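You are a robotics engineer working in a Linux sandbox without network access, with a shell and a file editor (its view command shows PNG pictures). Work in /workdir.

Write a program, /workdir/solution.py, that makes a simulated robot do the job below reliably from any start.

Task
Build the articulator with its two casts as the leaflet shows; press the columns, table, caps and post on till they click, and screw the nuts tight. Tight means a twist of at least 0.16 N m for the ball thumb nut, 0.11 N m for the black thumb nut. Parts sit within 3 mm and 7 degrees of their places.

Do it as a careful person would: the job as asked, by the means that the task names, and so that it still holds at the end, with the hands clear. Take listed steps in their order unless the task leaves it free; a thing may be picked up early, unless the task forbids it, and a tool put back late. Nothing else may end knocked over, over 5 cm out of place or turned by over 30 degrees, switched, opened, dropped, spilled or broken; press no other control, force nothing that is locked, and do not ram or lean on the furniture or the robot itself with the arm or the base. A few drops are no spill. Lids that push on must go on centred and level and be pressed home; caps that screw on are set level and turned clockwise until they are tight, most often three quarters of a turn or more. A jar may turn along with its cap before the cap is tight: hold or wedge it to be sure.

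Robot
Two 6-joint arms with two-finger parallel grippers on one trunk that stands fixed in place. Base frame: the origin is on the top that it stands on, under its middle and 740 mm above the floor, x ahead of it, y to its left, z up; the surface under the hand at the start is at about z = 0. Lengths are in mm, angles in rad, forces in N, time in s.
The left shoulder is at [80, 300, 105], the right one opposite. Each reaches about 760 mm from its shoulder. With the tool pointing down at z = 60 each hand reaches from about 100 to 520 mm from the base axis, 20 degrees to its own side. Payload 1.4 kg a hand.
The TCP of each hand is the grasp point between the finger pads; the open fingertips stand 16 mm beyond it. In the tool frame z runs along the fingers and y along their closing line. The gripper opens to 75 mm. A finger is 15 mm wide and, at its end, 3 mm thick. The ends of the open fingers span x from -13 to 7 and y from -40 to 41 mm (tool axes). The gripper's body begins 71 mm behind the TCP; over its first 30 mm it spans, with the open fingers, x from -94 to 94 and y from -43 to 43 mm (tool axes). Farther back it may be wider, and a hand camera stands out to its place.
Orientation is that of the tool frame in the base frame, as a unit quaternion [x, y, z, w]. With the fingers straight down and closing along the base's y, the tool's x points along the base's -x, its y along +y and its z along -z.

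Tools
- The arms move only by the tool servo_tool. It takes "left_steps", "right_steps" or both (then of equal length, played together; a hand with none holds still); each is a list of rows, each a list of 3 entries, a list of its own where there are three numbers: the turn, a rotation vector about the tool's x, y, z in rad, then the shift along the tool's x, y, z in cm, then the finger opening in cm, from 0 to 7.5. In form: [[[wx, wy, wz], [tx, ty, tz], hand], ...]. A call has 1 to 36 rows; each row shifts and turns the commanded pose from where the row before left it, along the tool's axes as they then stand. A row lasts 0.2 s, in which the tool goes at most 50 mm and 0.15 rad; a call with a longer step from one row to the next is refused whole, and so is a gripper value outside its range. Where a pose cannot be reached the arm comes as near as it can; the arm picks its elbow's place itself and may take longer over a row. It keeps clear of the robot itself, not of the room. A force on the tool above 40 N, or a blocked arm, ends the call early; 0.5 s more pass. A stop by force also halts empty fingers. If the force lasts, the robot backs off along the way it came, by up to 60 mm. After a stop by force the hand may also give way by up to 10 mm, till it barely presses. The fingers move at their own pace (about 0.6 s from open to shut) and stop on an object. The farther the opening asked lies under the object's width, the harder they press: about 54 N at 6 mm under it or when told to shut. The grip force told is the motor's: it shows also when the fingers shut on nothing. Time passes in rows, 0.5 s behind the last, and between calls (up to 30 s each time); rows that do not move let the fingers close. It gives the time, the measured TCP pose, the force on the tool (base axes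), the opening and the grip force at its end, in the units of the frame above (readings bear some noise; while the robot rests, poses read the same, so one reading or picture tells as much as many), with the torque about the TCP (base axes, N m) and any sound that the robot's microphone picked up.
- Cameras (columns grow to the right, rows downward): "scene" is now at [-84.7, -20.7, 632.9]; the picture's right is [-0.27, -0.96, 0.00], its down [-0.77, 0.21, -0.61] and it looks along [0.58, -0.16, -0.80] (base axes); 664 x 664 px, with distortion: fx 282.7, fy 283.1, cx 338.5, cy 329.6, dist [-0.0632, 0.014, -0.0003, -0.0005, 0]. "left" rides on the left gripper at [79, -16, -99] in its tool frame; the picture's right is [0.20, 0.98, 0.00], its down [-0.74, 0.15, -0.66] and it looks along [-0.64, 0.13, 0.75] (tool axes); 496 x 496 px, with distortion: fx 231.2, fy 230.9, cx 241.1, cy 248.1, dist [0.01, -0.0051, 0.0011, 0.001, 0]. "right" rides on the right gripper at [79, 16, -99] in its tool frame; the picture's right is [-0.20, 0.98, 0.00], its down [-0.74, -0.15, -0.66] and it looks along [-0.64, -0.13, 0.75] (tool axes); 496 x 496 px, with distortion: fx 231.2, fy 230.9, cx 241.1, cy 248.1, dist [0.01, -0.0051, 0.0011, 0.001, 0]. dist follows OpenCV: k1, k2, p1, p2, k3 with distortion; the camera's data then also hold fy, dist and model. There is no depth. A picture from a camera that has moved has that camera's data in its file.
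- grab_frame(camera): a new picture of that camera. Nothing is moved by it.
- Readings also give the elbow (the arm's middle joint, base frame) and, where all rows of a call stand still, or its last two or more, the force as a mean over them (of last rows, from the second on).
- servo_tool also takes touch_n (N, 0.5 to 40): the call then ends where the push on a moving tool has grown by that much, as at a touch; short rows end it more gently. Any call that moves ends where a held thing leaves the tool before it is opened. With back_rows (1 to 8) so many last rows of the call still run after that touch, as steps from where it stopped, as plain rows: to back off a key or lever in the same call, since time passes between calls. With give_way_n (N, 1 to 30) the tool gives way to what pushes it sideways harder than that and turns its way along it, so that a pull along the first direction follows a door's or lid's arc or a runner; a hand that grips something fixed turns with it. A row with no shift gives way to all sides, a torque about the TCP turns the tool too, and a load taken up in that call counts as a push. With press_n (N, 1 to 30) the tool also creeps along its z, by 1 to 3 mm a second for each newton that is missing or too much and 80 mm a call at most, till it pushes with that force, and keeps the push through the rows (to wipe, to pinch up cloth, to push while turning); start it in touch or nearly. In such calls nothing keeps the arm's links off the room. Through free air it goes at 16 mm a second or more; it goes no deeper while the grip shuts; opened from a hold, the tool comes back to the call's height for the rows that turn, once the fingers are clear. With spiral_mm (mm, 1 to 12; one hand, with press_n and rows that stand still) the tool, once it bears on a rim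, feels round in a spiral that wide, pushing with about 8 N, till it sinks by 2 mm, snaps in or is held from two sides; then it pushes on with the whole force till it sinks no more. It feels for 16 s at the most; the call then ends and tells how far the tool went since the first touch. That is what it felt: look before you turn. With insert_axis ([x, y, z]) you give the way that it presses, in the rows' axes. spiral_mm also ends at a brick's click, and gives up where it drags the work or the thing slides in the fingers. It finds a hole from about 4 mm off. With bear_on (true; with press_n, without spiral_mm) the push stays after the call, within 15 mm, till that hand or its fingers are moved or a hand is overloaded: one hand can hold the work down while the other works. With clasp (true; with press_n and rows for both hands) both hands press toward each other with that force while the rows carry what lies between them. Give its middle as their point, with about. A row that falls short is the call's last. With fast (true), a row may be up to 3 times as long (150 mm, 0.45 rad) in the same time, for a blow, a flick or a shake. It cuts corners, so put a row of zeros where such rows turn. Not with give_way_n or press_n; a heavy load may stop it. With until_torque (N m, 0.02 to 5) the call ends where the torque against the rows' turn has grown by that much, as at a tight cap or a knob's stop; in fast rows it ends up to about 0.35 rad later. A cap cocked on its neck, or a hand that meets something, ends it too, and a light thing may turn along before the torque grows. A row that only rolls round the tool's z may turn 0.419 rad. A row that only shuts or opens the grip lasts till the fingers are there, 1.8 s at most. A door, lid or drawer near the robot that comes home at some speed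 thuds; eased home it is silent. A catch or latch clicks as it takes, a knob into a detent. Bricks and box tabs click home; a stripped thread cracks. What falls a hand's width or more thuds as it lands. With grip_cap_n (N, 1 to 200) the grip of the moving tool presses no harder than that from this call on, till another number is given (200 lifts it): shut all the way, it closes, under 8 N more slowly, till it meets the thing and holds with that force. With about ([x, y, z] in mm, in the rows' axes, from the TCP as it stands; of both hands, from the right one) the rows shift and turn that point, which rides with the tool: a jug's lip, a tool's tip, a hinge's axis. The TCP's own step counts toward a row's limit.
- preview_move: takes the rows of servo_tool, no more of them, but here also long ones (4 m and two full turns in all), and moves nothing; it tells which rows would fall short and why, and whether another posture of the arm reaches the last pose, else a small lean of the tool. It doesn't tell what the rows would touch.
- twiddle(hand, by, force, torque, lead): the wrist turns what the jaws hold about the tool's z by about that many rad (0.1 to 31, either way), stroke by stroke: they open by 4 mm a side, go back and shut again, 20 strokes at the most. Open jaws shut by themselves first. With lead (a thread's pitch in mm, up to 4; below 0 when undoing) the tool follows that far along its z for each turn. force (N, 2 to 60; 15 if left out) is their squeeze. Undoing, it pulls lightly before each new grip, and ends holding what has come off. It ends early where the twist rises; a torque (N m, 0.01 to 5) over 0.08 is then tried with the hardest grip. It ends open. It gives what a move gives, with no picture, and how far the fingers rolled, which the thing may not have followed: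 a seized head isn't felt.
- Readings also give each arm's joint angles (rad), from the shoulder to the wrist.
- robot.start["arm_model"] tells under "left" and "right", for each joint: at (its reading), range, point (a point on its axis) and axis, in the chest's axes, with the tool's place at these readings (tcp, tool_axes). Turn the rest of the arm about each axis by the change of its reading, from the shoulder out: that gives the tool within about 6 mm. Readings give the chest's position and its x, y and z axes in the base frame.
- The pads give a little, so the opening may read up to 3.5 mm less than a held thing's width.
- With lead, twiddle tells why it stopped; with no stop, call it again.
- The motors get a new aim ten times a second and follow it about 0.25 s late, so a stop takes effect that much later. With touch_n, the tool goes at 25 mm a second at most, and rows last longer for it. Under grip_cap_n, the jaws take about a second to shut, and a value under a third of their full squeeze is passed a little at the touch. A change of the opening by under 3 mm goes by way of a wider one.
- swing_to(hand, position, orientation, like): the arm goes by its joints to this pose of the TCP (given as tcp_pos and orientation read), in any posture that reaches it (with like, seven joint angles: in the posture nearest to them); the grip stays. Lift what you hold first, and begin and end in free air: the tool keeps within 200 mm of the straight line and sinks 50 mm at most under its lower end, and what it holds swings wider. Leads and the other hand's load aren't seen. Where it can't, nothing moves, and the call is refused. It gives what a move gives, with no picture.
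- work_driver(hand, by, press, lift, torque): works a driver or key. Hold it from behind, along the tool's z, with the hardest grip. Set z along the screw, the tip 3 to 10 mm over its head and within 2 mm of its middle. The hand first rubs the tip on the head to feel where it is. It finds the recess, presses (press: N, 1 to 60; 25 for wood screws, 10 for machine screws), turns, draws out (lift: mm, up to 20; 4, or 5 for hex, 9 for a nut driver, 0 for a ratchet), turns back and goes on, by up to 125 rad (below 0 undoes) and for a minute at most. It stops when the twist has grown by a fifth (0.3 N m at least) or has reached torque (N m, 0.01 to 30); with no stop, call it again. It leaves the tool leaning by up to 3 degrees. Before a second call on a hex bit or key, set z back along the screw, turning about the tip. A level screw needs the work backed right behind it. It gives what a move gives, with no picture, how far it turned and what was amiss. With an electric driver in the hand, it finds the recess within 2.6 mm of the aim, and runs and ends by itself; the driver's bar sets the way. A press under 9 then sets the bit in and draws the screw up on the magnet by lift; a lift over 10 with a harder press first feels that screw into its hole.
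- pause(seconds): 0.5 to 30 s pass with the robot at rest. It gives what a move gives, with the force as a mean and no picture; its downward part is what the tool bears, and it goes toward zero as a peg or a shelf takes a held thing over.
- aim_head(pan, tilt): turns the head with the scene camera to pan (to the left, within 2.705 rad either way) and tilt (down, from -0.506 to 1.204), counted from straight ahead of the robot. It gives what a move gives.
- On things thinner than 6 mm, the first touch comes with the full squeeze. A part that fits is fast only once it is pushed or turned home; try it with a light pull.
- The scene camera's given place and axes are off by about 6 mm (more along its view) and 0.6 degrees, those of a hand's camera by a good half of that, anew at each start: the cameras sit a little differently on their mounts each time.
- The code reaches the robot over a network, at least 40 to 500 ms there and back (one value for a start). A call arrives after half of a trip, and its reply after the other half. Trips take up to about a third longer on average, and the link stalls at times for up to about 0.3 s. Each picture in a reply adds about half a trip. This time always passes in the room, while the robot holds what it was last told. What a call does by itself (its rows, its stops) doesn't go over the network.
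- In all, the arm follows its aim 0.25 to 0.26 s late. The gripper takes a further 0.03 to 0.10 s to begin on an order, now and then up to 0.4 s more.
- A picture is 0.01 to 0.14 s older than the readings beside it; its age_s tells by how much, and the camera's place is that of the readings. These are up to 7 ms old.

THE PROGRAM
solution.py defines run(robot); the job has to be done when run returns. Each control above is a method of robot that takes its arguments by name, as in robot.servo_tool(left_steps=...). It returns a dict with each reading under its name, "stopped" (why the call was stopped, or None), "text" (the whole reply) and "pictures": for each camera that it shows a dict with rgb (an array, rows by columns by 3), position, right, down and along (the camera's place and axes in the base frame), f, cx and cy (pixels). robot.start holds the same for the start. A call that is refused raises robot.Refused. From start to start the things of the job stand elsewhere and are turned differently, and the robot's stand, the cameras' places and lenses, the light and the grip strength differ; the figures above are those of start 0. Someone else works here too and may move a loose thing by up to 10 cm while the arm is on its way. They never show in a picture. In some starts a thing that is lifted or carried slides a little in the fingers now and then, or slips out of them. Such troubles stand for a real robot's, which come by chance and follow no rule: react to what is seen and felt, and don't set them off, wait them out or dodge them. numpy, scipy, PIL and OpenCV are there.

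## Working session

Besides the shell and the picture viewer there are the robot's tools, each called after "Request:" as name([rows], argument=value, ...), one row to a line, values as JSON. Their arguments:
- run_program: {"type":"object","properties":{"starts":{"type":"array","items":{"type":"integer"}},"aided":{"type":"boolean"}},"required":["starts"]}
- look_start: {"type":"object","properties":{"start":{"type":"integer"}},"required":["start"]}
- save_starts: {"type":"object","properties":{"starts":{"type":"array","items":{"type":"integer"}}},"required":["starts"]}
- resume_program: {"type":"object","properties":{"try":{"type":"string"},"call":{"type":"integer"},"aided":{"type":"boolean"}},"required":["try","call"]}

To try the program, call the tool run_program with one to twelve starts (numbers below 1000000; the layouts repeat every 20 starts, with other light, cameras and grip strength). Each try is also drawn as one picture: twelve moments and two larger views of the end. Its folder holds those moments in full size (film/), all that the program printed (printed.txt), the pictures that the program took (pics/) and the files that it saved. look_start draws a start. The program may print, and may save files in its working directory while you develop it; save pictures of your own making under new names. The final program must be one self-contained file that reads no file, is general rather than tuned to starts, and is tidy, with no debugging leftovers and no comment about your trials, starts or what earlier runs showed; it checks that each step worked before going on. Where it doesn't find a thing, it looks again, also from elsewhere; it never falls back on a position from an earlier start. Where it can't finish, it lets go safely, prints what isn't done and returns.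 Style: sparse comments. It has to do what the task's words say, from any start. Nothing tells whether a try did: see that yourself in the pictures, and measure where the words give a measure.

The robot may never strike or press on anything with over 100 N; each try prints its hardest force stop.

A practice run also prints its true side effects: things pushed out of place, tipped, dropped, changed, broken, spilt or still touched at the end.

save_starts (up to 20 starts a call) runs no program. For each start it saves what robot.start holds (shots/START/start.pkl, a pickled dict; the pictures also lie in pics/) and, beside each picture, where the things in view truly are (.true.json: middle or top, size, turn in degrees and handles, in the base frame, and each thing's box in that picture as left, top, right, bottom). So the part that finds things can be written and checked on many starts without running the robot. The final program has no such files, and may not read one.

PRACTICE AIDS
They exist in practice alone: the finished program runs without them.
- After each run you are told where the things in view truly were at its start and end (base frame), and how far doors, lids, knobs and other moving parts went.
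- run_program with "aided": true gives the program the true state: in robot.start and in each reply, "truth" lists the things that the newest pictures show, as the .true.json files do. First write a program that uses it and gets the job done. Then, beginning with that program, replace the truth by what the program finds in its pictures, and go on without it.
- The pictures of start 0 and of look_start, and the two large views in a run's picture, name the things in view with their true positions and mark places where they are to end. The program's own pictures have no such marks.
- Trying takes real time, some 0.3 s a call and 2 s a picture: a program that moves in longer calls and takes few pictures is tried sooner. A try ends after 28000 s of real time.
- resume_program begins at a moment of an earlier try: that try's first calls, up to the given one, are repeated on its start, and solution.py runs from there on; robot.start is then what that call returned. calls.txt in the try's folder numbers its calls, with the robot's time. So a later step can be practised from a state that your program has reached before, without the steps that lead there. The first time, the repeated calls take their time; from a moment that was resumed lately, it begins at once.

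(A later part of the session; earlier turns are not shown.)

```bash
cd /workdir; cat src/j_job.py; cat dev/wrap.py dev/m5.py dev/build.py dev/lg.sh dev/ov.py dev/sim.py dev/lib.py
```

```text
# ---------------------------------------------------------------- the job

class Job:
    def __init__(self, robot):
        self.world, self.chance = World(robot.start, SHAPES), np.random.default_rng(0)
        self.arms = Arms(robot, self.world)
        self.eyes = Eyes(robot, self.world, self.arms)

    def seat_of(self, name):
        return self.world.at(PARTS[name].on) @ pose(PARTS[name].seat)

    def miss(self, name, target=None):
        """How far a part is from its seat, or from another target."""
        T = self.world.at(name)
        return between(nearest(self.seat_of(name) if target is None else target, PARTS[name].turns, T), T)

    def on_peg(self, name):
        if not (self.world.known(name) and self.world.known(PARTS[name].on)) or name in self.arms.load.values():
            return False
        off = self.miss(name)
        return norm(off[:2]) < 2.5 and off[2] < PARTS[name].depth and norm(off[3:]) < .1

    def in_place(self, name):
        if name in self.eyes.fast:
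            return self.world.known(name)
        return PARTS[name].joint in ('rest', 'pin') and self.on_peg(name) and self.miss(name)[2] < 2.5

    def due(self):
        return [name for name in PARTS if not self.in_place(name)]

    def fasten(self, name):
        self.world.attach(name, PARTS[name].on)
        self.eyes.fast.add(name)

    def top(self, name, T):
        """How far a part stands up above the fingertips of a hand at T."""
        return carry(self.world.at(name), SHAPES[name].corners)[:, 2].max() - carry(T, PAD)[2] + 3

    def reach(self, name, plan):
        """Brings the open fingers round a part by sight."""
        world, arms, eyes, hand, turns = self.world, self.arms, self.eyes, plan.hand, TURNS[name]
        like = plan.pose @ inv(plan.grasp)

        def goal(height=0.):
            if not world.known(name) or norm(world.at(name)[:3, 3] - like[:3, 3]) > 12:
                raise Trouble(f'the {name} is not where it was')
            T = nearest(world.at(name), turns, like) @ plan.grasp
            return nudge(T, np.r_[height * unit(UP - T[2, 1] * T[:3, 1]), 0, 0, 0])

        arms.park(HANDS[hand == 'left'])
        top = self.top(name, plan.pose)
        arms.travel(hand, above(world, hand, goal(max(top + 12, 40)), 0), min(plan.grip.width + 14, 75))
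        world.loosen(name, spread(1, 0, 0, .03 * bool(turns)) * (world.nodes[name].parent == 'board'))
        if not matched(eyes.look(hand, [name]).matches.get(name)) and name not in eyes.fast:
            world.forget(name)
        arms.line(hand, goal(min(top + 3, 15)), goal(5))
        eyes.look(hand)
        arms.line(hand, goal(), step=3)

    def take(self, name, plan, rise):
        world, arms, hand, turns = self.world, self.arms, plan.hand, TURNS[name]
        self.reach(name, plan)
        arms.play(hand, [0], False, grip_cap_n=200)
        if not -4.5 < world.gap[hand] - plan.grip.width < 2:
            world.loosen(name, spread(4, 0, 0, .1 * bool(turns)))
            raise Trouble(f'missed the {name}')
        if world.nodes[name].parent != 'board':
            world.loosen(world.root(name), spread(1, 0, 0, .015))
        # The fingers have centred the part and squared it to their pads.
        seen, middle = world.relative(name, hand)[0], carry(plan.grasp, PAD)
        meant = nearest(inv(plan.grasp), turns, seen)
        middle = carry(inv(meant), PAD) if turns == 0 else middle
        R = rot((0, between(meant, seen)[4], 0)) @ meant[:3, :3]
        world.put(name, hand, pose(carry(seen, middle) * (1, 0, 1) - R @ middle, R), np.zeros(6))
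        world.loosen(name, (1, .3, .7, .01, .03, .01 * bool(turns)), middle)
        arms.load[hand] = name
        arms.lift(hand, rise)

    def carrying(self, hand, target, like):
        """The hand's pose near like that brings its load to target."""
        name = self.arms.load[hand]
        local = self.world.relative(name, hand)[0]
        T = nearest(target, TURNS[name], like @ local) @ inv(local)
        if norm(T[:3, 3] - like[:3, 3]) > 15:
            raise Trouble(f'the {name} or its place has moved')
        return T

    def watch(self, hand):
        """Looks at the load and at what it goes onto."""
        name, due = self.arms.load[hand], self.due()
        match = self.eyes.look(hand).matches.get(name)
        for other in self.due():
            if other not in due or not self.world.known('base'):
                raise Trouble(f'the {other} has lost its place')
        if telling(match) and match.edge < .5:
            self.arms.balked.add(name)
            raise Trouble(f'the {name} has turned in the fingers')

    def align(self, hand, target, like, height):
        """Brings the load down to a height over its target by sight."""
        for _ in range(3):
            goal = self.carrying(hand, target(), like)
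            self.arms.line(hand, raised(goal, height + 6), raised(goal, height), step=6)
            self.watch(hand)
            off = self.miss(self.arms.load[hand], raised(target(), height))
            print('  off', off[:3], np.degrees(off[3:]), 'in hand', self.world.nodes[self.arms.load[hand]].local[:3, 3])
            if norm(off[:2]) < 3.5 and off[2] > -4 and norm(off[3:]) < .04:
                return

    def bring(self, hand, like, height):
        self.arms.park(HANDS[hand == 'left'])
        self.arms.travel(hand, above(self.world, hand, like, height + 12))
        self.watch(hand)

    def release(self, hand, parent):
        world, arms, name = self.world, self.arms, self.arms.load[hand]
        arms.load[hand] = None
        arms.balked.discard(name)
        world.attach(name, parent)
        world.loosen(name, spread(.7, 1.5, .02, .02 * bool(TURNS[name])))
        arms.lift(hand, self.top(name, world.at(hand)) + 8, raised(world.at(hand), -.5), world.gap[hand] + 9)
        self.eyes.look(hand, [name])

    def spots(self, name):
        spots = free_spots(self.world, name)
        return [spots[i] for i in self.chance.choice(30, 5, replace=False)]

    def set_down(self, hand):
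        world, name = self.world, self.arms.load[hand]
        local = world.relative(name, hand)[0]
        space = Space(world, hand, min(world.gap[hand] + 9, 75), without=[name], alone=True)
        place = stance(space, restings(world, name, inv(local), self.spots(name)), 15)
        if not place:
            raise Trouble(f'no place to set the {name} down')
        target = raised(place.pose @ local, -1)
        self.bring(hand, place.pose, 7)
        self.align(hand, lambda: target, place.pose, 7)
        self.arms.line(hand, raised(self.carrying(hand, target, place.pose), -2), step=2, free=False)
        self.release(hand, 'board')

    def lower(self, hand, like):
        """Lowers the load from just over its seat; where it bears on a tip or rim, it is slid over once."""
        world, arms, name = self.world, self.arms, self.arms.load[hand]
        part = PARTS[name]
        rest, slid = THREAD * (part.joint == 'screw'), part.joint == 'pin'
        for push in range(4):
            goal, off = self.carrying(hand, self.seat_of(name), like), self.miss(name)
            if push and part.depth - 4 < off[2] < part.depth + 2:
                if slid:
                    return False
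                arms.line(hand, nudge(goal, np.r_[-1.5 * unit(off[:2]), off[2] - 3, 0, 0, 0]), step=.7, free=False)
                slid = True
            arms.line(hand, raised(goal, min(off[2] - 3, part.depth + 2)), raised(goal, rest - 4), step=2.5, free=False, touch_n=14)
            world.loosen('base', spread(.5, 0, 0, .006))
            self.watch(hand)
            off = self.miss(name)
            print('  seen', off[:3], np.degrees(off[3:]))
            if norm(off[:2]) < 2.5 and off[2] < (rest + .8 + (norm(off[:2]) < .9) if rest else 1.8):
                return True
        return False

    def fit(self, hand, like):
        world, arms, name = self.world, self.arms, self.arms.load[hand]
        part = PARTS[name]
        self.bring(hand, like, part.depth + 7)
        arms.heard.clear()

        def clicked():
            return arms.heard[-1:] in (['snap'], ['click'])

        for _ in range(5):
            self.align(hand, lambda: self.seat_of(name), like, part.depth + 7)
            if self.lower(hand, like) or clicked():
                break
        else:
            arms.balked.add(name)
            arms.lift(hand, part.depth + 8)
            raise Trouble(f'the {name} does not go on')
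        if part.joint == 'click' and not clicked():
            arms.line(hand, raised(self.carrying(hand, self.seat_of(name), like), -12), step=2, free=False)
        self.release(hand, part.on)
        print('  ends', world.nodes[name].local[:3, 3], np.degrees(rotvec(world.nodes[name].local)))
        if not self.on_peg(name):
            raise Trouble(f'the {name} does not sit right')
        if part.joint == 'click' and clicked():
            self.fasten(name)
        if self.in_place(name):
            play = spread(.3, .4, .004, 1) if part.joint == 'click' else spread(.8, .6, .008, 1)
            world.expect(name, part.on, nearest(pose(part.seat), part.turns, world.relative(name, part.on)[0]), play)
        if name in COVERS:
            self.fasten(COVERS[name])

    def twisting(self, name):
        """The plan for the hand that can turn farthest about a nut, and its poses along a stroke."""
        world, grip, best = self.world, PARTS[name].grips[0], (None, [])
        G = grasp(grip, np.pi / 2, 0)
        for hand in HANDS:
            space, run = Space(world, hand, grip.width + 12, without=[name], alone=True), []
            poses = [T @ G for T in alike(self.seat_of(name), 0)[::-1]]
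            postures = [above(world, hand, T, THREAD, lean=.06, room=.01) for T in poses]
            free = [q is not None and abs(q[5]) < 1.9 and space.clearance(q) > 1 for q in postures]
            for T, ok in list(zip(poses, free)) * 2:
                run = run + [T] if ok else []
                best = (hand, run) if len(run) > len(best[1]) else best
        if len(best[1]) < 4:
            raise Trouble(f'no room to turn the {name}')
        return Plan(0, best[0], grip, G, best[1][0]), best[1]

    def screw(self, name):
        """Turns a nut down stroke by stroke, bearing on it a little so that nothing under it is pulled off."""
        world, arms = self.world, self.arms
        plan, run = self.twisting(name)
        hand, stops = plan.hand, 0
        print('  range', hand, len(run))
        self.reach(name, plan)
        for stroke in range(40):
            left = self.miss(name)[2]
            poses = [nearest(world.at(name), 0, T @ inv(plan.grasp)) @ plan.grasp for T in run]
            low = world.at(hand)[2, 3] - poses[0][2, 3] - 3.5
            pace = dict(fast=True, until_torque=.35) if left > 2.2 else dict(until_torque=TIGHT[name] + .09)
            reply = arms.line(hand, 0, *[raised(T, low) for T in poses], step=36, free=False, grip_cap_n=25, **pace)
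            done = int(np.argmin([norm(between(T, world.at(hand))[3:]) for T in poses]))
            arms.line(hand, raised(world.at(hand), -1), plan.grip.width + 10, *poses[done::-1], step=36, fast=True)
            world.nodes[name].local = raised(world.nodes[name].local, -done / 24)
            world.loosen(name, spread(.05, .4, .002, 0))
            world.loosen('base', spread(1, 0, 0, .02))
            self.eyes.look(hand, [name])
            print('  stroke', done, self.miss(name)[:3], 'base', world.nodes['base'].local[:2, 3], np.degrees(yaw_of(world.nodes['base'].local)).round(2))
            if not self.on_peg(name):
                break
            stops = stops + 1 if reply['stopped'] and left <= 2.2 else 0
            if stops == 2:
                self.fasten(name)
                break
        arms.lift(hand, self.top(name, world.at(hand)) + 8)

    def add(self, name):
        """Takes the next action toward seating a part."""
        world, arms, part = self.world, self.arms, PARTS[name]
        for hand, load in arms.load.items():
            if load and (load != name or load in arms.balked):
                return self.set_down(hand)
        if part.joint == 'screw' and self.on_peg(name):
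            return self.screw(name)

        def seatings(G, lift=0.):
            return priced([raised(T, lift) @ G for T in alike(self.seat_of(name), part.turns)])

        if name not in arms.load.values():
            rise = 42 if world.nodes[name].parent == 'rack' else 15 + max(part.depth - self.miss(name)[2], 0) * (norm(self.miss(name)[:2]) < 15)
            spots = self.spots(name)
            plan = (plan_move(world, name, rise, seatings, part.depth + 8)
                    or plan_move(world, name, rise, lambda G: restings(world, name, G, spots), 15))
            if not plan:
                raise Trouble(f'no way to take the {name}')
            self.take(name, plan, rise)
        hand = world.nodes[name].parent
        space = Space(world, hand, min(world.gap[hand] + 9, 75), without=[name], alone=True)
        place = stance(space, seatings(inv(world.nodes[name].local), 2.5), part.depth + 3)
        return self.fit(hand, place.pose) if place else self.set_down(hand)

    def free_hands(self):
        """Opens and lifts a hand that has shut without a load."""
        for hand in HANDS:
            if not self.arms.load[hand] and self.arms.opening[hand] == 0:
                self.arms.lift(hand, 30, max(self.world.gap[hand] + 12, 30))

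    def work(self):
        tries = Counter()
        self.eyes.discover()
        while self.due():
            name = self.due()[0]
            tries[name] += 1
            if tries[name] > 12:
                return
            try:
                self.free_hands()
                self.eyes.search()
                if self.due()[:1] == [name]:
                    self.add(name)
            except Trouble as trouble:
                print(trouble)


# ================================================================ DEV ONLY
import pickle, os, time, sys, traceback, builtins, glob
from PIL import Image, ImageDraw
np.set_printoptions(precision=2, suppress=True, linewidth=200)
LOG = open('log.txt', 'w', buffering=1)
def log(*a): builtins.print(*a, file=LOG)
SAID = []
def print(*a):
    log(*a)
    if not str(a[0]).startswith(' ') and len(SAID) < 6: SAID.append(a); builtins.print(*a)
def short(k):
    out = {}
    for a, v in k.items():
        if a.endswith('_steps'):
            out[a[0]] = f"{len(v)}rows {np.round(10 * np.sum([r[1] for r in v], 0), 1)} {np.round(np.sum([r[0] for r in v], 0), 2)} g{10 * v[-1][2]:.0f}"
        else: out[a] = np.round(v, 2).tolist() if isinstance(v, (list, float)) else v
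    return ' '.join(f'{a}={v}' for a, v in out.items())
class Spy:
    def __init__(s, robot):
        s.r, s.start, s.Refused, s.n, s.f = robot, robot.start, robot.Refused, 0, open('calls.pkl', 'wb')
        pickle.dump(robot.start, s.f)
    def __getattr__(s, name):
        def call(**k):
            s.n += 1
            try: r = getattr(s.r, name)(**k)
            except s.Refused as e:
                log(s.n, name, short(k), 'REFUSED', e); pickle.dump((name, k, None), s.f); raise
            pickle.dump((name, k, dict(r)), s.f); s.f.flush()
            if name != 'grab_frame':
                h = k.get('hand') or ('left' if 'left_steps' in k else 'right')
                extra = [l[:60] for l in r['text'].split('\n') if l.strip() and not l.startswith(('left_', 'right_', 'chest', 'head', 'time')) and 'joints allow' not in l]
                log(s.n, f"t{r['time']:.0f}", '' if name == 'servo_tool' else name, short(k), '->', r[h + '_tcp_pos'], 'F', r[h + '_force'], 'M', r[h + '_moment'], 'gap', r[h + '_finger_gap'], r[h + '_gripper_force'], *extra)
            return r
        return call
def overlay(view, S=2, gamma=.75, text=''):
    w = view.world; im = cv2.resize((255 * (view.picture.rgb / 255.) ** gamma).astype(np.uint8), None, fx=S, fy=S, interpolation=cv2.INTER_CUBIC)
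    for n, (i, _, _) in (view.visible(w.things()) if w.things() else {}).items():
        e = view.edges(w.shape(n), w.relative(n, view.camera)[0], i)
        for p in (e.pixel + .5) * S - .5: cv2.circle(im, (int(round(p[0])), int(round(p[1]))), 0, (0, 255, 255), -1)
    im = Image.fromarray(im); im = im.rotate(180) if view.hand else im
    ImageDraw.Draw(im).text((5, im.height - 14), text, fill=(255, 255, 0))
    return im
_look = Eyes.look
def look(self, camera, *a, **k):
    t = time.process_time(); v = _look(self, camera, *a, **k); n = self.robot.n
    focus = [x for x in [*(a[0] if a else ()), self.arms.load.get(camera)] if x]
    log(n, 'LOOK', camera, f'{time.process_time() - t:.1f}s all {weighted(v.matches.values()):.2f}', {x: np.round(m, 2).tolist() for x, m in v.matches.items() if x in focus or not matched(m)})
    os.makedirs('ov', exist_ok=True); overlay(v, text=f'{n} {camera} {focus}').save(f'ov/{n:04d}.jpg', quality=88)
    return v
Eyes.look = look
TRUE = {'base': (310, -85), 'red column': (420, 155), 'blue column': (420, 220), 'cross bar': (230, 55), 'left ball nut': (360, 155), 'right ball nut': (360, 220), 'incisal table': (300, 155), 'black nut': (405, -50),
 'left teal cap': (240, 160), 'right teal cap': (240, 220), 'red cap': (405, -110), 'post': (300, 220), 'green plate': (225, -200), 'lower cast': (230, -297), 'upper cast': (230, -394), 'wax bite': (327, 60), 'orange plate': (320, -240), 'upper frame': (430, -360),
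 'left lock pin': (415, -170), 'right lock pin': (415, -210), 'incisal pin': (415, -250), 'rack': (415, -210)}
def prior(w):
    w.put('board', None, flat(305, -85, 8), spread(.3, .05, .0003, .001))
    for n, (x, y) in TRUE.items():
        w.put(n, None, flat(x, y, 8), spread(.5, .05, .04 if 'pin' in n else .001, .005)); w.attach(n, 'board')
def snapshot(job):
    shapes = {n: x.shape for n, x in job.world.nodes.items()}
    for x in job.world.nodes.values(): x.shape = None
    def plain(o): return {k: v for k, v in vars(o).items() if k not in ('robot', 'world', 'arms', 'eyes')}
    w = dict(vars(job.world)); w['nodes'] = {n: vars(x) for n, x in w['nodes'].items()}; w['chains'] = {n: vars(x) for n, x in w['chains'].items()}
    os.makedirs('snap', exist_ok=True)
    pickle.dump((w, plain(job.arms), plain(job.eyes), plain(job), job.arms.robot.n), open(f'snap/{job.arms.robot.n:04d}.pkl', 'wb'))
    for n, x in job.world.nodes.items(): x.shape = shapes[n]
    log('SNAP', job.arms.robot.n)
def revive(robot, path):
    w, arms, eyes, rest, robot.n = pickle.load(open(path, 'rb'))
    def make(cls, d):
        o = cls.__new__(cls); vars(o).update(d); return o
    w['nodes'] = {n: make(Node, dict(d, shape=SHAPES.get(n))) for n, d in w['nodes'].items()}; w['chains'] = {n: make(Chain, d) for n, d in w['chains'].items()}; w['located'] = {}
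    world = make(World, w); A = Arms(robot, world); vars(A).update(arms); E = Eyes(robot, world, A); vars(E).update(eyes)
    return make(Job, dict(rest, world=world, arms=A, eyes=E))
START = int(os.getcwd().rsplit('start', 1)[1]) if 'start' in os.getcwd() else -1
_add = Job.add
def add(self, name):
    log('ADD', name); snapshot(self)
    return _add(self, name)
Job.add = add
_plan = plan_move
def plan_move(world, name, *a):
    t = time.process_time(); p = _plan(world, name, *a)
    log(f'  plan {time.process_time() - t:.1f}s', p and f"{p.hand} c{p.cost:.2f} grip{PARTS[name].grips.index(p.grip)} pitch {np.degrees(slant(p.grasp)):.0f} slant {np.degrees(slant(p.pose)):.0f} yaw {np.degrees(wrap(yaw_of(p.pose)+np.pi)):.0f}")
    return p
_find = Eyes.find
def find(self, view, names, *a):
    t = time.process_time(); was = self.missing(); _find(self, view, names, *a); w = self.world
    if was:
        log(f'  FIND {time.process_time() - t:.1f}s', {n: (np.round(w.relative(n, 'board')[0][:2, 3] + (305, -85)).astype(int).tolist(), np.round(view.matches[n], 2).tolist()) for n in was if n not in self.missing()}, 'still', self.missing())
        overlay(view, text='find').save(f'ov/{self.robot.n:04d}f.jpg', quality=88)
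Eyes.find = find
def state(job, n):
    w = job.world; B = w.relative('base', 'board')[0]
    print('  nut', w.nodes[n].local[:3, 3], 'base', B[:2, 3], np.degrees(yaw_of(B)).round(2))
_screw = Job.screw
def screw(self, n):
    _screw(self, n)
    if START % 2 and n != 'left ball nut' and n in self.eyes.fast:
        w, A = self.world, self.arms
        plan, run = self.twisting(n); h = plan.hand; self.reach(n, plan)
        T = raised(w.at(h), -3.5); N = w.at(n)
        A.line(h, 0, T, free=False, grip_cap_n=25)
        for k in range(1, 11):
            r = A.line(h, N @ flat(yaw=-.04 * k) @ inv(N) @ T, free=False)
            print('  curve', k, r[h + '_moment'][2], round(float(yaw_of(w.read[h])), 3))
            if r[h + '_moment'][2] > .5: break
        A.lift(h, 40, raised(w.at(h), -1), 40)
        w.loosen('base', spread(2, 0, 0, .1)); self.eyes.look(h); state(self, n)
Job.screw = screw
def run(robot):
    robot = Spy(robot)
    try:
        job = Job(robot); job.work()
        snapshot(job); builtins.print('due', job.due()[:3])
    except Exception as e:
        log(traceback.format_exc()); builtins.print(repr(e))
import sys,glob
s=''.join(open(f).read() for f in sorted(glob.glob('/workdir/src/[a-z]_*.py')))
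if len(sys.argv)>1: s+=open('/workdir/dev/wrap.py').read()+'\n'+open(sys.argv[1]).read()
open('/workdir/solution.py','w').write(s);compile(s,'solution.py','exec');print(len(s.split('\n')),'lines')
#!/bin/bash
# usage: lg.sh run [from-pattern] [to-pattern]
f=/workdir/runs/$1/log.txt
if [ -n "$2" ]; then sed -n "/^$2/,/^${3:-ZZZZ}/p" $f; else cat $f; fi | sed -E 's/  +/ /g; s/\[ /[/g; s/ \]/]/g; s/, /,/g; s/\[-?0\.0? -?0\.0? -?0\.0?\]/0/g' | cut -c1-${W:-260}
import sys
from PIL import Image
# usage: ov.py run cols size x0,y0,x1,y1 n n n
run,cols,size,crop=sys.argv[1],int(sys.argv[2]),int(sys.argv[3]),eval(sys.argv[4])
import glob
fs=[]
for a in sys.argv[5:]:
    r,n=(a.split(':') if ':' in a else (run,a))
    fs.append(f'/workdir/runs/{r}/ov/{int(n.rstrip("f")):04d}{"f" if n.endswith("f") else ""}.jpg')
ims=[Image.open(f) for f in fs];ims=[i.crop(crop) if crop else i for i in ims]
ims=[i.resize((size,size*i.height//i.width),Image.LANCZOS) for i in ims]
h=max(i.height for i in ims);W=Image.new('RGB',(cols*size,h*((len(ims)+cols-1)//cols)))
for k,i in enumerate(ims): W.paste(i,(k%cols*size,k//cols*h))
W.save('/workdir/pics/a.png')
"""Offline smoke test: a kinematic robot without pictures (looks are skipped)."""
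import sys,os;os.environ['OMP_NUM_THREADS']='1'
os.makedirs('/tmp/sim_start'+sys.argv[1],exist_ok=True);os.chdir('/tmp/sim_start'+sys.argv[1])
exec(compile(open('/workdir/solution.py').read(),'solution.py','exec'))
class Fake:
    class Refused(Exception): pass
    def __init__(s,st):
        s.start=st;s.r={k:v for k,v in st.items() if k!='pictures'};s.T={h:pose(st[h+'_tcp_pos'],Rotation.from_quat(st[h+'_orientation']).as_matrix()) for h in HANDS};s.t=0
        s.ch={h:Chain(st['arm_model'][h],np.array(st['chest position'])) for h in HANDS};s.q={h:np.array(st[h+'_joint angles'])[Chain.JOINTS] for h in HANDS}
    def servo_tool(s,**k):
        for h in HANDS:
            rows=k.get(h+'_steps',[]);assert len(rows)<=36
            for w,t,g in rows:
                assert norm(w)<=.15*(3 if k.get('fast') else 1);assert norm(t)<=5*(3 if k.get('fast') else 1)
                s.T[h]=s.T[h]@pose(np.array(t)*10,rot(w));s.q[h]=s.ch[h].solve(s.T[h],s.q[h]);s.t+=.2
                assert s.ch[h].room(s.q[h])>-.02,s.q[h]
                s.r[h+'_finger_gap']=g*10 if g else WIDTH[0]
            q=np.insert(s.q[h],2,0);s.r.update({h+'_tcp_pos':s.T[h][:3,3].round(1).tolist(),h+'_orientation':Rotation.from_matrix(s.T[h][:3,:3]).as_quat().tolist(),h+'_joint angles':q.tolist()})
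        s.t+=.7;return dict(s.r,time=s.t,stopped='x' if 'until_torque' in k and not k.get('fast') else None,text='',heard='snap' if 'touch_n' in k else '')
    def twiddle(s,**k): return dict(s.r,time=s.t,stopped=None,text='')
WIDTH=[0]
_reach=Job.reach
def reach(self,name,plan): WIDTH[0]=plan.grip.width-1;return _reach(self,name,plan)
Job.reach=reach
class V: pass
def nolook(self,camera,unsure=()):
    w=self.world;n=self.arms.load.get(camera)
    if n and norm(JOB[0].miss(n)[:2])<3 and JOB[0].miss(n)[2]<THREAD*(PARTS[n].joint=='screw'):
        h=JOB[0].miss(n)[2]-THREAD*(PARTS[n].joint=='screw');self.arms.line(camera,raised(w.at(camera),-h))
    v=V();v.matches={n:Match(1,100,1,1) for n in SHAPES};return v
JOB=[];_i=Job.__init__
def init(s,r): _i(s,r);JOB.append(s)
Job.__init__=init
Eyes.look=nolook
Eyes.discover=lambda self:prior(self.world)
t0=time.time();F=Fake(pickle.load(open(f'/workdir/shots/{sys.argv[1]}/start.pkl','rb')));run(F);builtins.print('cpu',round(time.time()-t0),'sim',round(F.t))
import os;os.environ['OMP_NUM_THREADS']=os.environ['OPENBLAS_NUM_THREADS']='1'
import sys,glob,pickle,time,os,json
from PIL import Image,ImageDraw
for _f in sorted(glob.glob('/workdir/src/[a-z]_*.py')): exec(compile(open(_f).read(),_f,'exec'))
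np.set_printoptions(precision=2,suppress=True,linewidth=170)
def tile(ims,cols,out='/workdir/pics/a.png'):
    w=max(i.width for i in ims);h=max(i.height for i in ims)
    W=Image.new('RGB',(w*cols,h*((len(ims)+cols-1)//cols)))
    for k,i in enumerate(ims): W.paste(i,(k%cols*w,k//cols*h))
    W.save(out)
def overlay(view,S=2,names=None,gamma=.75,text=''):
    w=view.world;im=cv2.resize((255*(view.picture.rgb/255.)**gamma).astype(np.uint8),None,fx=S,fy=S,interpolation=cv2.INTER_CUBIC)
    for group in ([w.things()]+([[view.hand]] if view.hand else []) if names is None else [names] if names else []):
        for n,(i,_,_) in view.visible(group).items():
            if len(i):
                e=view.edges(w.shape(n),w.relative(n,view.camera)[0],i)
                for p in (e.pixel+.5)*S-.5: cv2.circle(im,(int(round(p[0])),int(round(p[1]))),0,(0,255,255),-1)
    im=Image.fromarray(im);im=im.rotate(180) if view.hand else im
    if text: ImageDraw.Draw(im).text((5,im.height-14),text,fill=(255,255,0))
    return im
TRUE={'base':(310,-85),'red column':(420,155),'blue column':(420,220),'cross bar':(230,55),'left ball nut':(360,155),'right ball nut':(360,220),'incisal table':(300,155),'black nut':(405,-50),
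 'left teal cap':(240,160),'right teal cap':(240,220),'red cap':(405,-110),'post':(300,220),'green plate':(225,-200),'lower cast':(230,-297),'upper cast':(230,-394),'wax bite':(327,60),'orange plate':(320,-240),'upper frame':(430,-360),
 'left lock pin':(415,-170),'right lock pin':(415,-210),'incisal pin':(415,-250),'rack':(415,-210)}
def loadlog(run):
    L=pickle.load(open(f'/workdir/runs/{run}/log.pkl','rb'));return L['log'] if isinstance(L,dict) else L
def loadstart(s): return pickle.load(open(f'/workdir/shots/{s}/start.pkl','rb'))
def trueworld(st,sig=.3):
    w=World(st,SHAPES);w.put('board',None,flat(305,-85,8),spread(.3,.05,.0003,.001))
    for n,(x,y) in TRUE.items():
        w.put(n,None,flat(x,y,8),spread(sig,.05,.04 if 'pin' in n else .001,.003));w.attach(n,'board')
    return w
def calls(run):
    f=open(f'/workdir/runs/{run}/calls.pkl','rb');out=[]
    while True:
        try: out.append(pickle.load(f))
        except EOFError: return out
def make(cls,d):
    o=cls.__new__(cls);vars(o).update(d);return o
def snapworld(run,n):
    w,arms,eyes,rest,k=pickle.load(open(f'/workdir/runs/{run}/snap/{n:04d}.pkl','rb'))
    w['nodes']={n:make(Node,dict(d,shape=SHAPES.get(n))) for n,d in w['nodes'].items()};st=pickle.load(open(f'/workdir/runs/{run}/calls.pkl','rb'));w['chains']={h:Chain(st['arm_model'][h],np.array(st['chest position'])) for h in HANDS} if 'arm_model' in st else {n:make(Chain,d) for n,d in w['chains'].items()};w['located']={}
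    return make(World,w)
def scatter(x,y,c=None,title='',W=310,H=260):
    im=Image.new('RGB',(W,H),'white');d=ImageDraw.Draw(im);x=np.asarray(x);y=np.asarray(y)
    x0,x1,y0,y1=min(x.min(),0),max(x.max(),0),min(y.min(),0),max(y.max(),0)
    X=lambda v:12+(v-x0)/(x1-x0+1e-9)*(W-24);Y=lambda v:H-22-(v-y0)/(y1-y0+1e-9)*(H-44)
    d.line([X(0),0,X(0),H],fill='grey');d.line([0,Y(0),W,Y(0)],fill='grey');d.rectangle([0,0,W-1,H-1],outline='black')
    for k in range(len(x)):
        v=0 if c is None else float(np.clip(c[k],-1,1));d.ellipse([X(x[k])-2.5,Y(y[k])-2.5,X(x[k])+2.5,Y(y[k])+2.5],fill=(int(255*max(v,0)),int(160*(1-abs(v))),int(255*max(-v,0))))
    d.text((4,2),f'{title} y {y0:.2f}..{y1:.2f}',fill='black');d.text((4,H-12),f'x {x0:.2f}..{x1:.2f}',fill='black');return im
```

View /workdir/pics/leaflet.png

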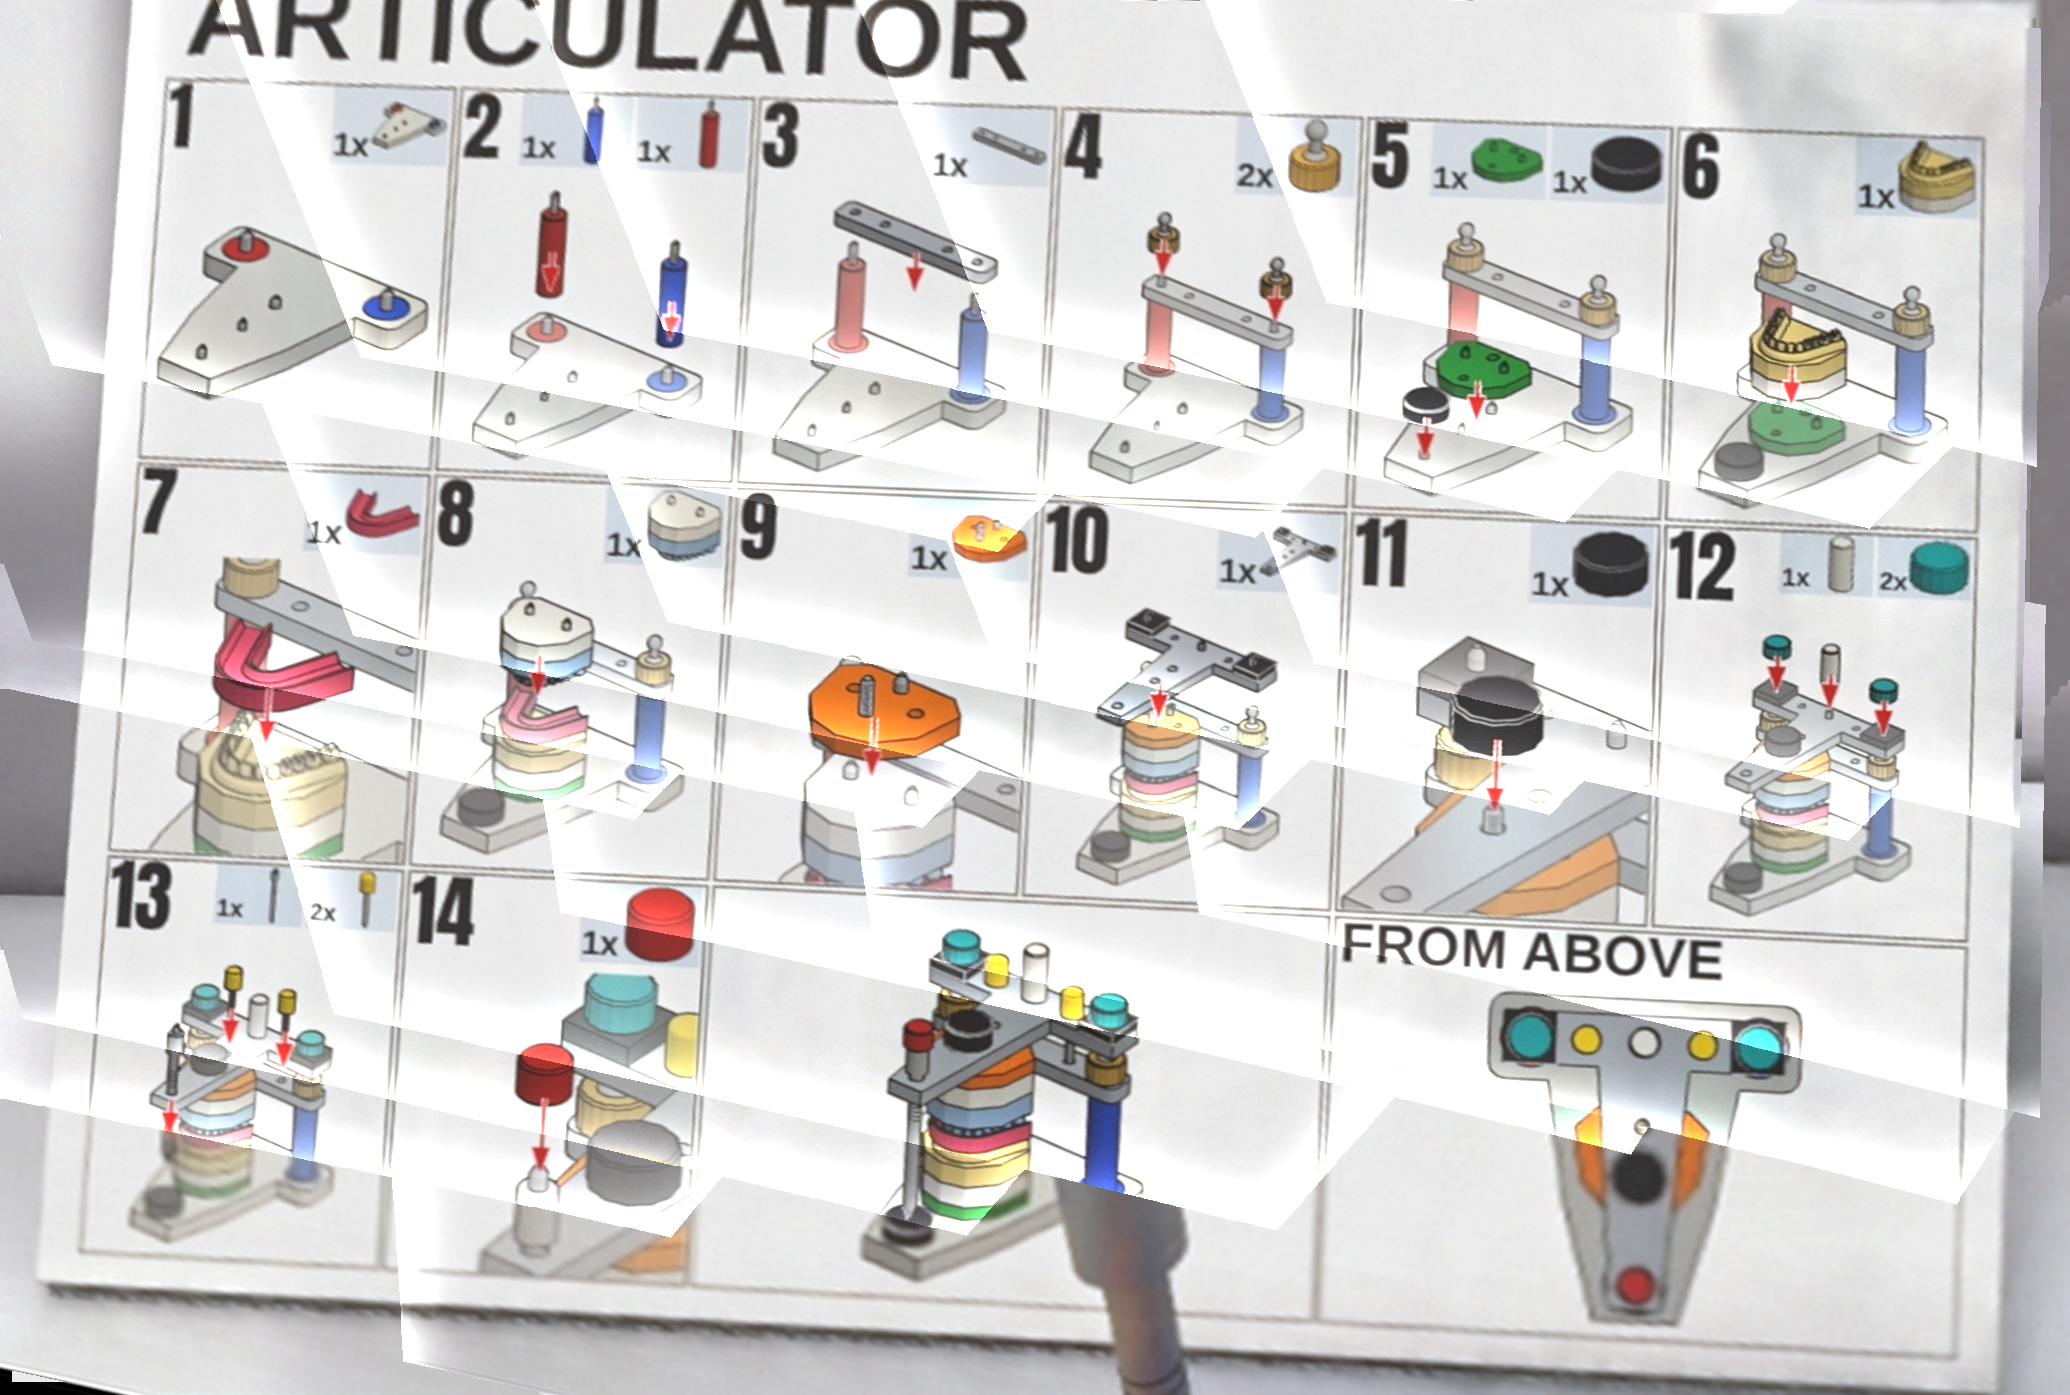

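```bash
cd /workdir; W=230 dev/lg.sh 014_start3 | tail -n 75 | head -n 60
```

```text
41 t89 l=14rows [-123.1 -357.4 7.9] [0.38 -0.03 0.69] g0 -> [316.3,-123.6,115.0] F [-4.4,8.1,-3.7] M [-0.05,0.01,-0.05] gap 18.0 52.3
42 LOOK left 0.5s all 0.94 {'post': [0.18,18.1,0.98,0.28],'blue column': [0.97,257.51,0.9,0.66]}
43 t91 l=4rows [11. -1.1 14.4] [0. -0.03 -0.01] g0 -> [312.6,-119.4,95.6] F [2.9,-5.4,2.2] M [0.06,0.06,-0.02] gap 18.0 52.1
44 LOOK left 0.6s all 0.96 {'blue column': [0.99,257.66,0.9,0.66]}
 off [-2.08 3.81 -3.1] [0.69 0.51 -0.] in hand [24.81 0.31 49.5]
45 t93 l=4rows [-3.9 -0.9 -0.3] [0. -0.01 0.] g0 -> [313.3,-123.3,99.1] F [2.7,-2.2,0.7] M [0.06,0.04,0.0] gap 18.0 52.1
46 LOOK left 0.7s all 0.95 {'post': [0.22,14.84,0.98,0.21],'blue column': [0.97,258.25,0.91,0.66]}
 off [-0.05 -0.09 1.58] [-0.41 -0.11 -0.] in hand [24.94 0.26 49.29]
47 t97 l=11rows [13.1 -0.3 22.1] [0. 0.01 0.] g0 touch_n=14 -> [313.4,-122.7,77.7] F [1.1,-0.8,8.8] M [0.3,0.1,0.01] gap 18.0 52.1 heard: snap
48 LOOK left 0.5s all 0.94 {'blue column': [0.93,258.35,0.9,0.66]}
 seen [-0.45 0.89 1.12] [0.43 0.4 -0.]
49 t100 l=9rows [-29.1 1.7 -49.9] 0 g27 -> [314.7,-124.0,130.3] F [-2.2,4.9,-4.3] M [-0.07,-0.06,-0.01] gap 26.3 0.1
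50 LOOK left 0.8s all 0.95 {'blue column': [0.92,346.35,0.92,0.98]}
 ends [-0.24 -54.41 18.59] [0.9 1.81 -44.61]
ADD cross bar
SNAP 50
 plan 0.5s None
 plan 1.7s None
no way to take the cross bar
ADD cross bar
SNAP 50
 plan 0.6s None
 plan 0.9s None
no way to take the cross bar
ADD cross bar
SNAP 50
 plan 0.5s None
 plan 1.0s None
no way to take the cross bar
ADD cross bar
SNAP 50
 plan 0.5s None
 plan 1.2s None
no way to take the cross bar
ADD cross bar
SNAP 50
 plan 0.8s None
 plan 1.1s None
no way to take the cross bar
ADD cross bar
SNAP 50
 plan 0.5s None
 plan 0.9s None
no way to take the cross bar
ADD cross bar
SNAP 50
 plan 0.5s None
 plan 0.9s None
no way to take the cross bar
ADD cross bar
SNAP 50
 plan 0.5s None
 plan 0.9s None
no way to take the cross bar
ADD cross bar
SNAP 50
 plan 0.5s None
 plan 0.9s None
no way to take the cross bar
ADD cross bar
```

```bash
cd /workdir; W=230 dev/lg.sh 014_start4 "ADD incisal pin" | head -n 45; nproc; free -m
```

```text
ADD incisal pin
SNAP 584
 plan 2.8s right c0.64 grip0 pitch 32 slant 30 yaw 31
585 t1421 r=7rows [-21.6 -144.9 27.8] [0.1 0.08 0.06] g28 -> [411.6,-247.1,172.4] F [-5.1,-1.5,-4.1] M [0.03,-0.03,0.0] gap 27.8 0.1
586 LOOK right 0.5s all 0.95 {'base': [0.52,59.93,1.0,0.03],'incisal pin': [0.94,284.75,0.71,0.72]}
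587 t1423 r=4rows [17.1 0.3 30.7] [-0.01 -0.01 0.] g28 -> [413.0,-248.7,137.8] F [3.9,1.6,2.1] M [-0.03,0.07,-0.06] gap 27.8 0.1
588 LOOK right 0.4s all 0.94 {'base': [0.55,171.21,1.0,0.09]}
589 t1425 r=2rows [2.6 -0.1 4.9] [0. -0.01 0.] g28 -> [412.8,-248.5,131.6] F [4.8,-0.1,1.9] M [-0.06,0.02,-0.01] gap 27.8 0.1
590 t1426 r=1rows 0 0 g0 grip_cap_n=200 -> [413.1,-248.7,131.7] F [5.1,0.8,2.6] M [0.01,0.02,-0.02] gap 12.5 50.6
591 t1428 r=6rows [-21.4 -2.2 -36.3] 0 g0 -> [413.8,-249.2,174.1] F [-4.4,-0.8,-4.1] M [0.01,-0.09,0.01] gap 12.5 49.7
592 t1432 r=15rows [-17.7 270.5 -148.] [-0.36 -0.07 -0.36] g0 -> [190.2,-88.7,286.1] F [0.5,1.8,3.0] M [-0.07,0.04,-0.02] gap 12.5 50.0
593 LOOK right 0.9s all 0.90 {'green plate': [0.99,160.82,0.21,0.39],'incisal pin': [0.98,297.89,0.87,0.68]}
594 t1434 r=4rows [5.3 0.2 14.2] [0. 0.01 0.01] g0 -> [191.7,-85.6,270.6] F [0.4,2.1,3.7] M [-0.1,0.05,0.01] gap 12.5 50.1
595 LOOK right 0.9s all 0.91 {'green plate': [0.99,166.95,0.27,0.4],'incisal pin': [0.97,295.95,0.87,0.67]}
 off [-0.68 0.1 -0.82] [-0.21 0.12 0.] in hand [56.75 -0.56 107.51]
596 t1443 r=36rows [47.9 0.6 74.5] 0 g0 touch_n=14 -> [192.3,-82.8,182.7] F [1.0,1.2,1.5] M [-0.07,0.07,0.0] gap 12.5 50.5
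597 t1445 r=8rows [10.7 0.1 16.7] 0 g0 touch_n=14 -> [191.5,-81.8,165.1] F [-1.1,-3.5,6.1] M [-0.29,0.17,0.1] gap 12.5 49.9
598 LOOK right 0.9s all 0.91 {'red cap': [1.0,26.77,0.27,0.38],'incisal pin': [0.92,239.9,0.84,0.57]}
 seen [1.69 3.54 -1.26] [0.46 0.08 -0.]
599 t1447 r=2rows [0.9 0.9 -0.1] 0 g0 touch_n=14 -> [191.2,-81.9,165.1] F [1.8,-0.8,8.3] M [-0.23,0.24,0.07] gap 12.5 50.0
600 LOOK right 0.7s all 0.91 {'red cap': [1.0,28.32,0.28,0.39],'incisal pin': [0.94,230.94,0.84,0.55]}
 seen [1.87 3.85 -1.4] [0.43 0.08 -0.]
601 t1449 r=2rows [0.4 0.2 -0.6] 0 g0 touch_n=14 -> [191.2,-81.8,165.1] F [0.7,-0.4,8.5] M [-0.27,0.18,0.05] gap 12.5 50.5
602 LOOK right 0.7s all 0.90 {'red cap': [1.0,28.34,0.25,0.39],'incisal pin': [0.96,236.34,0.85,0.56]}
 seen [2.16 4.25 -1.67] [0.41 0.09 -0.]
603 t1451 r=2rows [0.3 0.1 -0.4] 0 g0 touch_n=14 -> [191.2,-82.0,165.1] F [0.1,-0.1,7.0] M [-0.25,0.17,0.03] gap 12.5 49.7
604 LOOK right 0.7s all 0.90 {'incisal pin': [0.95,230.15,0.86,0.55]}
 seen [2.31 4.49 -1.81] [0.48 0.07 -0.]
605 t1457 r=22rows [-58.9 -1.5 -92.3] 0 g0 -> [192.3,-86.5,272.7] F [0.7,2.0,3.8] M [-0.04,0.04,-0.02] gap 12.5 50.0
606 LOOK right 0.9s all 0.91 {'green plate': [0.99,169.3,0.26,0.4],'incisal pin': [0.97,296.99,0.87,0.67]}
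 off [-0.44 -1.26 0.68] [-1.05 0.97 0.01] in hand [57.72 -0.44 107.71]
607 t1466 r=36rows [50.5 2.1 71.4] [0. -0.02 -0.] g0 touch_n=14 -> [191.1,-85.2,184.4] F [0.0,2.1,2.7] M [-0.1,0.02,-0.1] gap 12.5 50.2
608 t1468 r=9rows [12.6 0.2 18.5] 0 g0 touch_n=14 -> [191.1,-84.8,165.1] F [-2.0,0.6,8.6] M [-0.31,0.22,-0.09] gap 12.5 49.7
609 LOOK right 0.9s all 0.92 {'red cap': [1.0,25.28,0.06,0.36],'incisal pin': [0.92,247.44,0.86,0.57]}
 seen [2.62 2.39 -1.66] [0.21 -0.21 -0.]
610 t1471 r=2rows [1. -0.4 -0.] [-0. -0.01 0.] g0 touch_n=14 -> [192.0,-83.7,164.6] F [-1.4,-0.7,10.9] M [-0.3,0.15,-0.01] gap 12.5 50.1
611 LOOK right 0.9s all 0.92 {'red cap': [1.0,24.19,0.08,0.35],'incisal pin': [0.95,249.03,0.84,0.56]}
 seen [2.19 1.6 -1.58] [-0.67 0.27 0.01]
612 t1473 r=3rows [0.2 0.2 0.1] [-0. -0.03 0.] g0 touch_n=14 -> [192.0,-83.3,164.7] F [0.4,-0.7,9.4] M [-0.3,0.19,0.03] gap 12.5 49.8
613 LOOK right 0.9s all 0.92 {'red cap': [1.0,24.62,0.11,0.35],'incisal pin': [0.93,260.18,0.84,0.57]}
 seen [2.84 2.57 -1.64] [-0.42 0.07 0.]
614 t1475 r=3rows [0.5 -0.1 -0.2] [-0. -0.03 0.] g0 touch_n=14 -> [192.0,-83.9,164.6] F [-1.5,-2.0,9.2] M [-0.33,0.17,-0.01] gap 12.5 50.1
615 LOOK right 0.9s all 0.91 {'red cap': [0.95,24.87,0.05,0.35],'incisal pin': [0.94,254.19,0.84,0.55]}
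 seen [3.99 4.14 -1.6] [0.58 -0.45 -0.]
616 t1481 r=22rows [-67.9 -0.5 -85.9] [0. -0.01 -0.] g0 -> [190.6,-88.5,270.4] F [1.6,1.4,4.2] M [-0.05,0.03,0.01] gap 12.5 49.4
2
               total        used        free      shared  buff/cache   available
Mem:            3984         366        3488          13         354        3618
Swap:              0           0           0
```

```bash
cd /workdir; python3 dev/ov.py 014_start4 3 560 "(250,180,750,780)" 595 598 604 606 609 615
```

```text
(no output)
```

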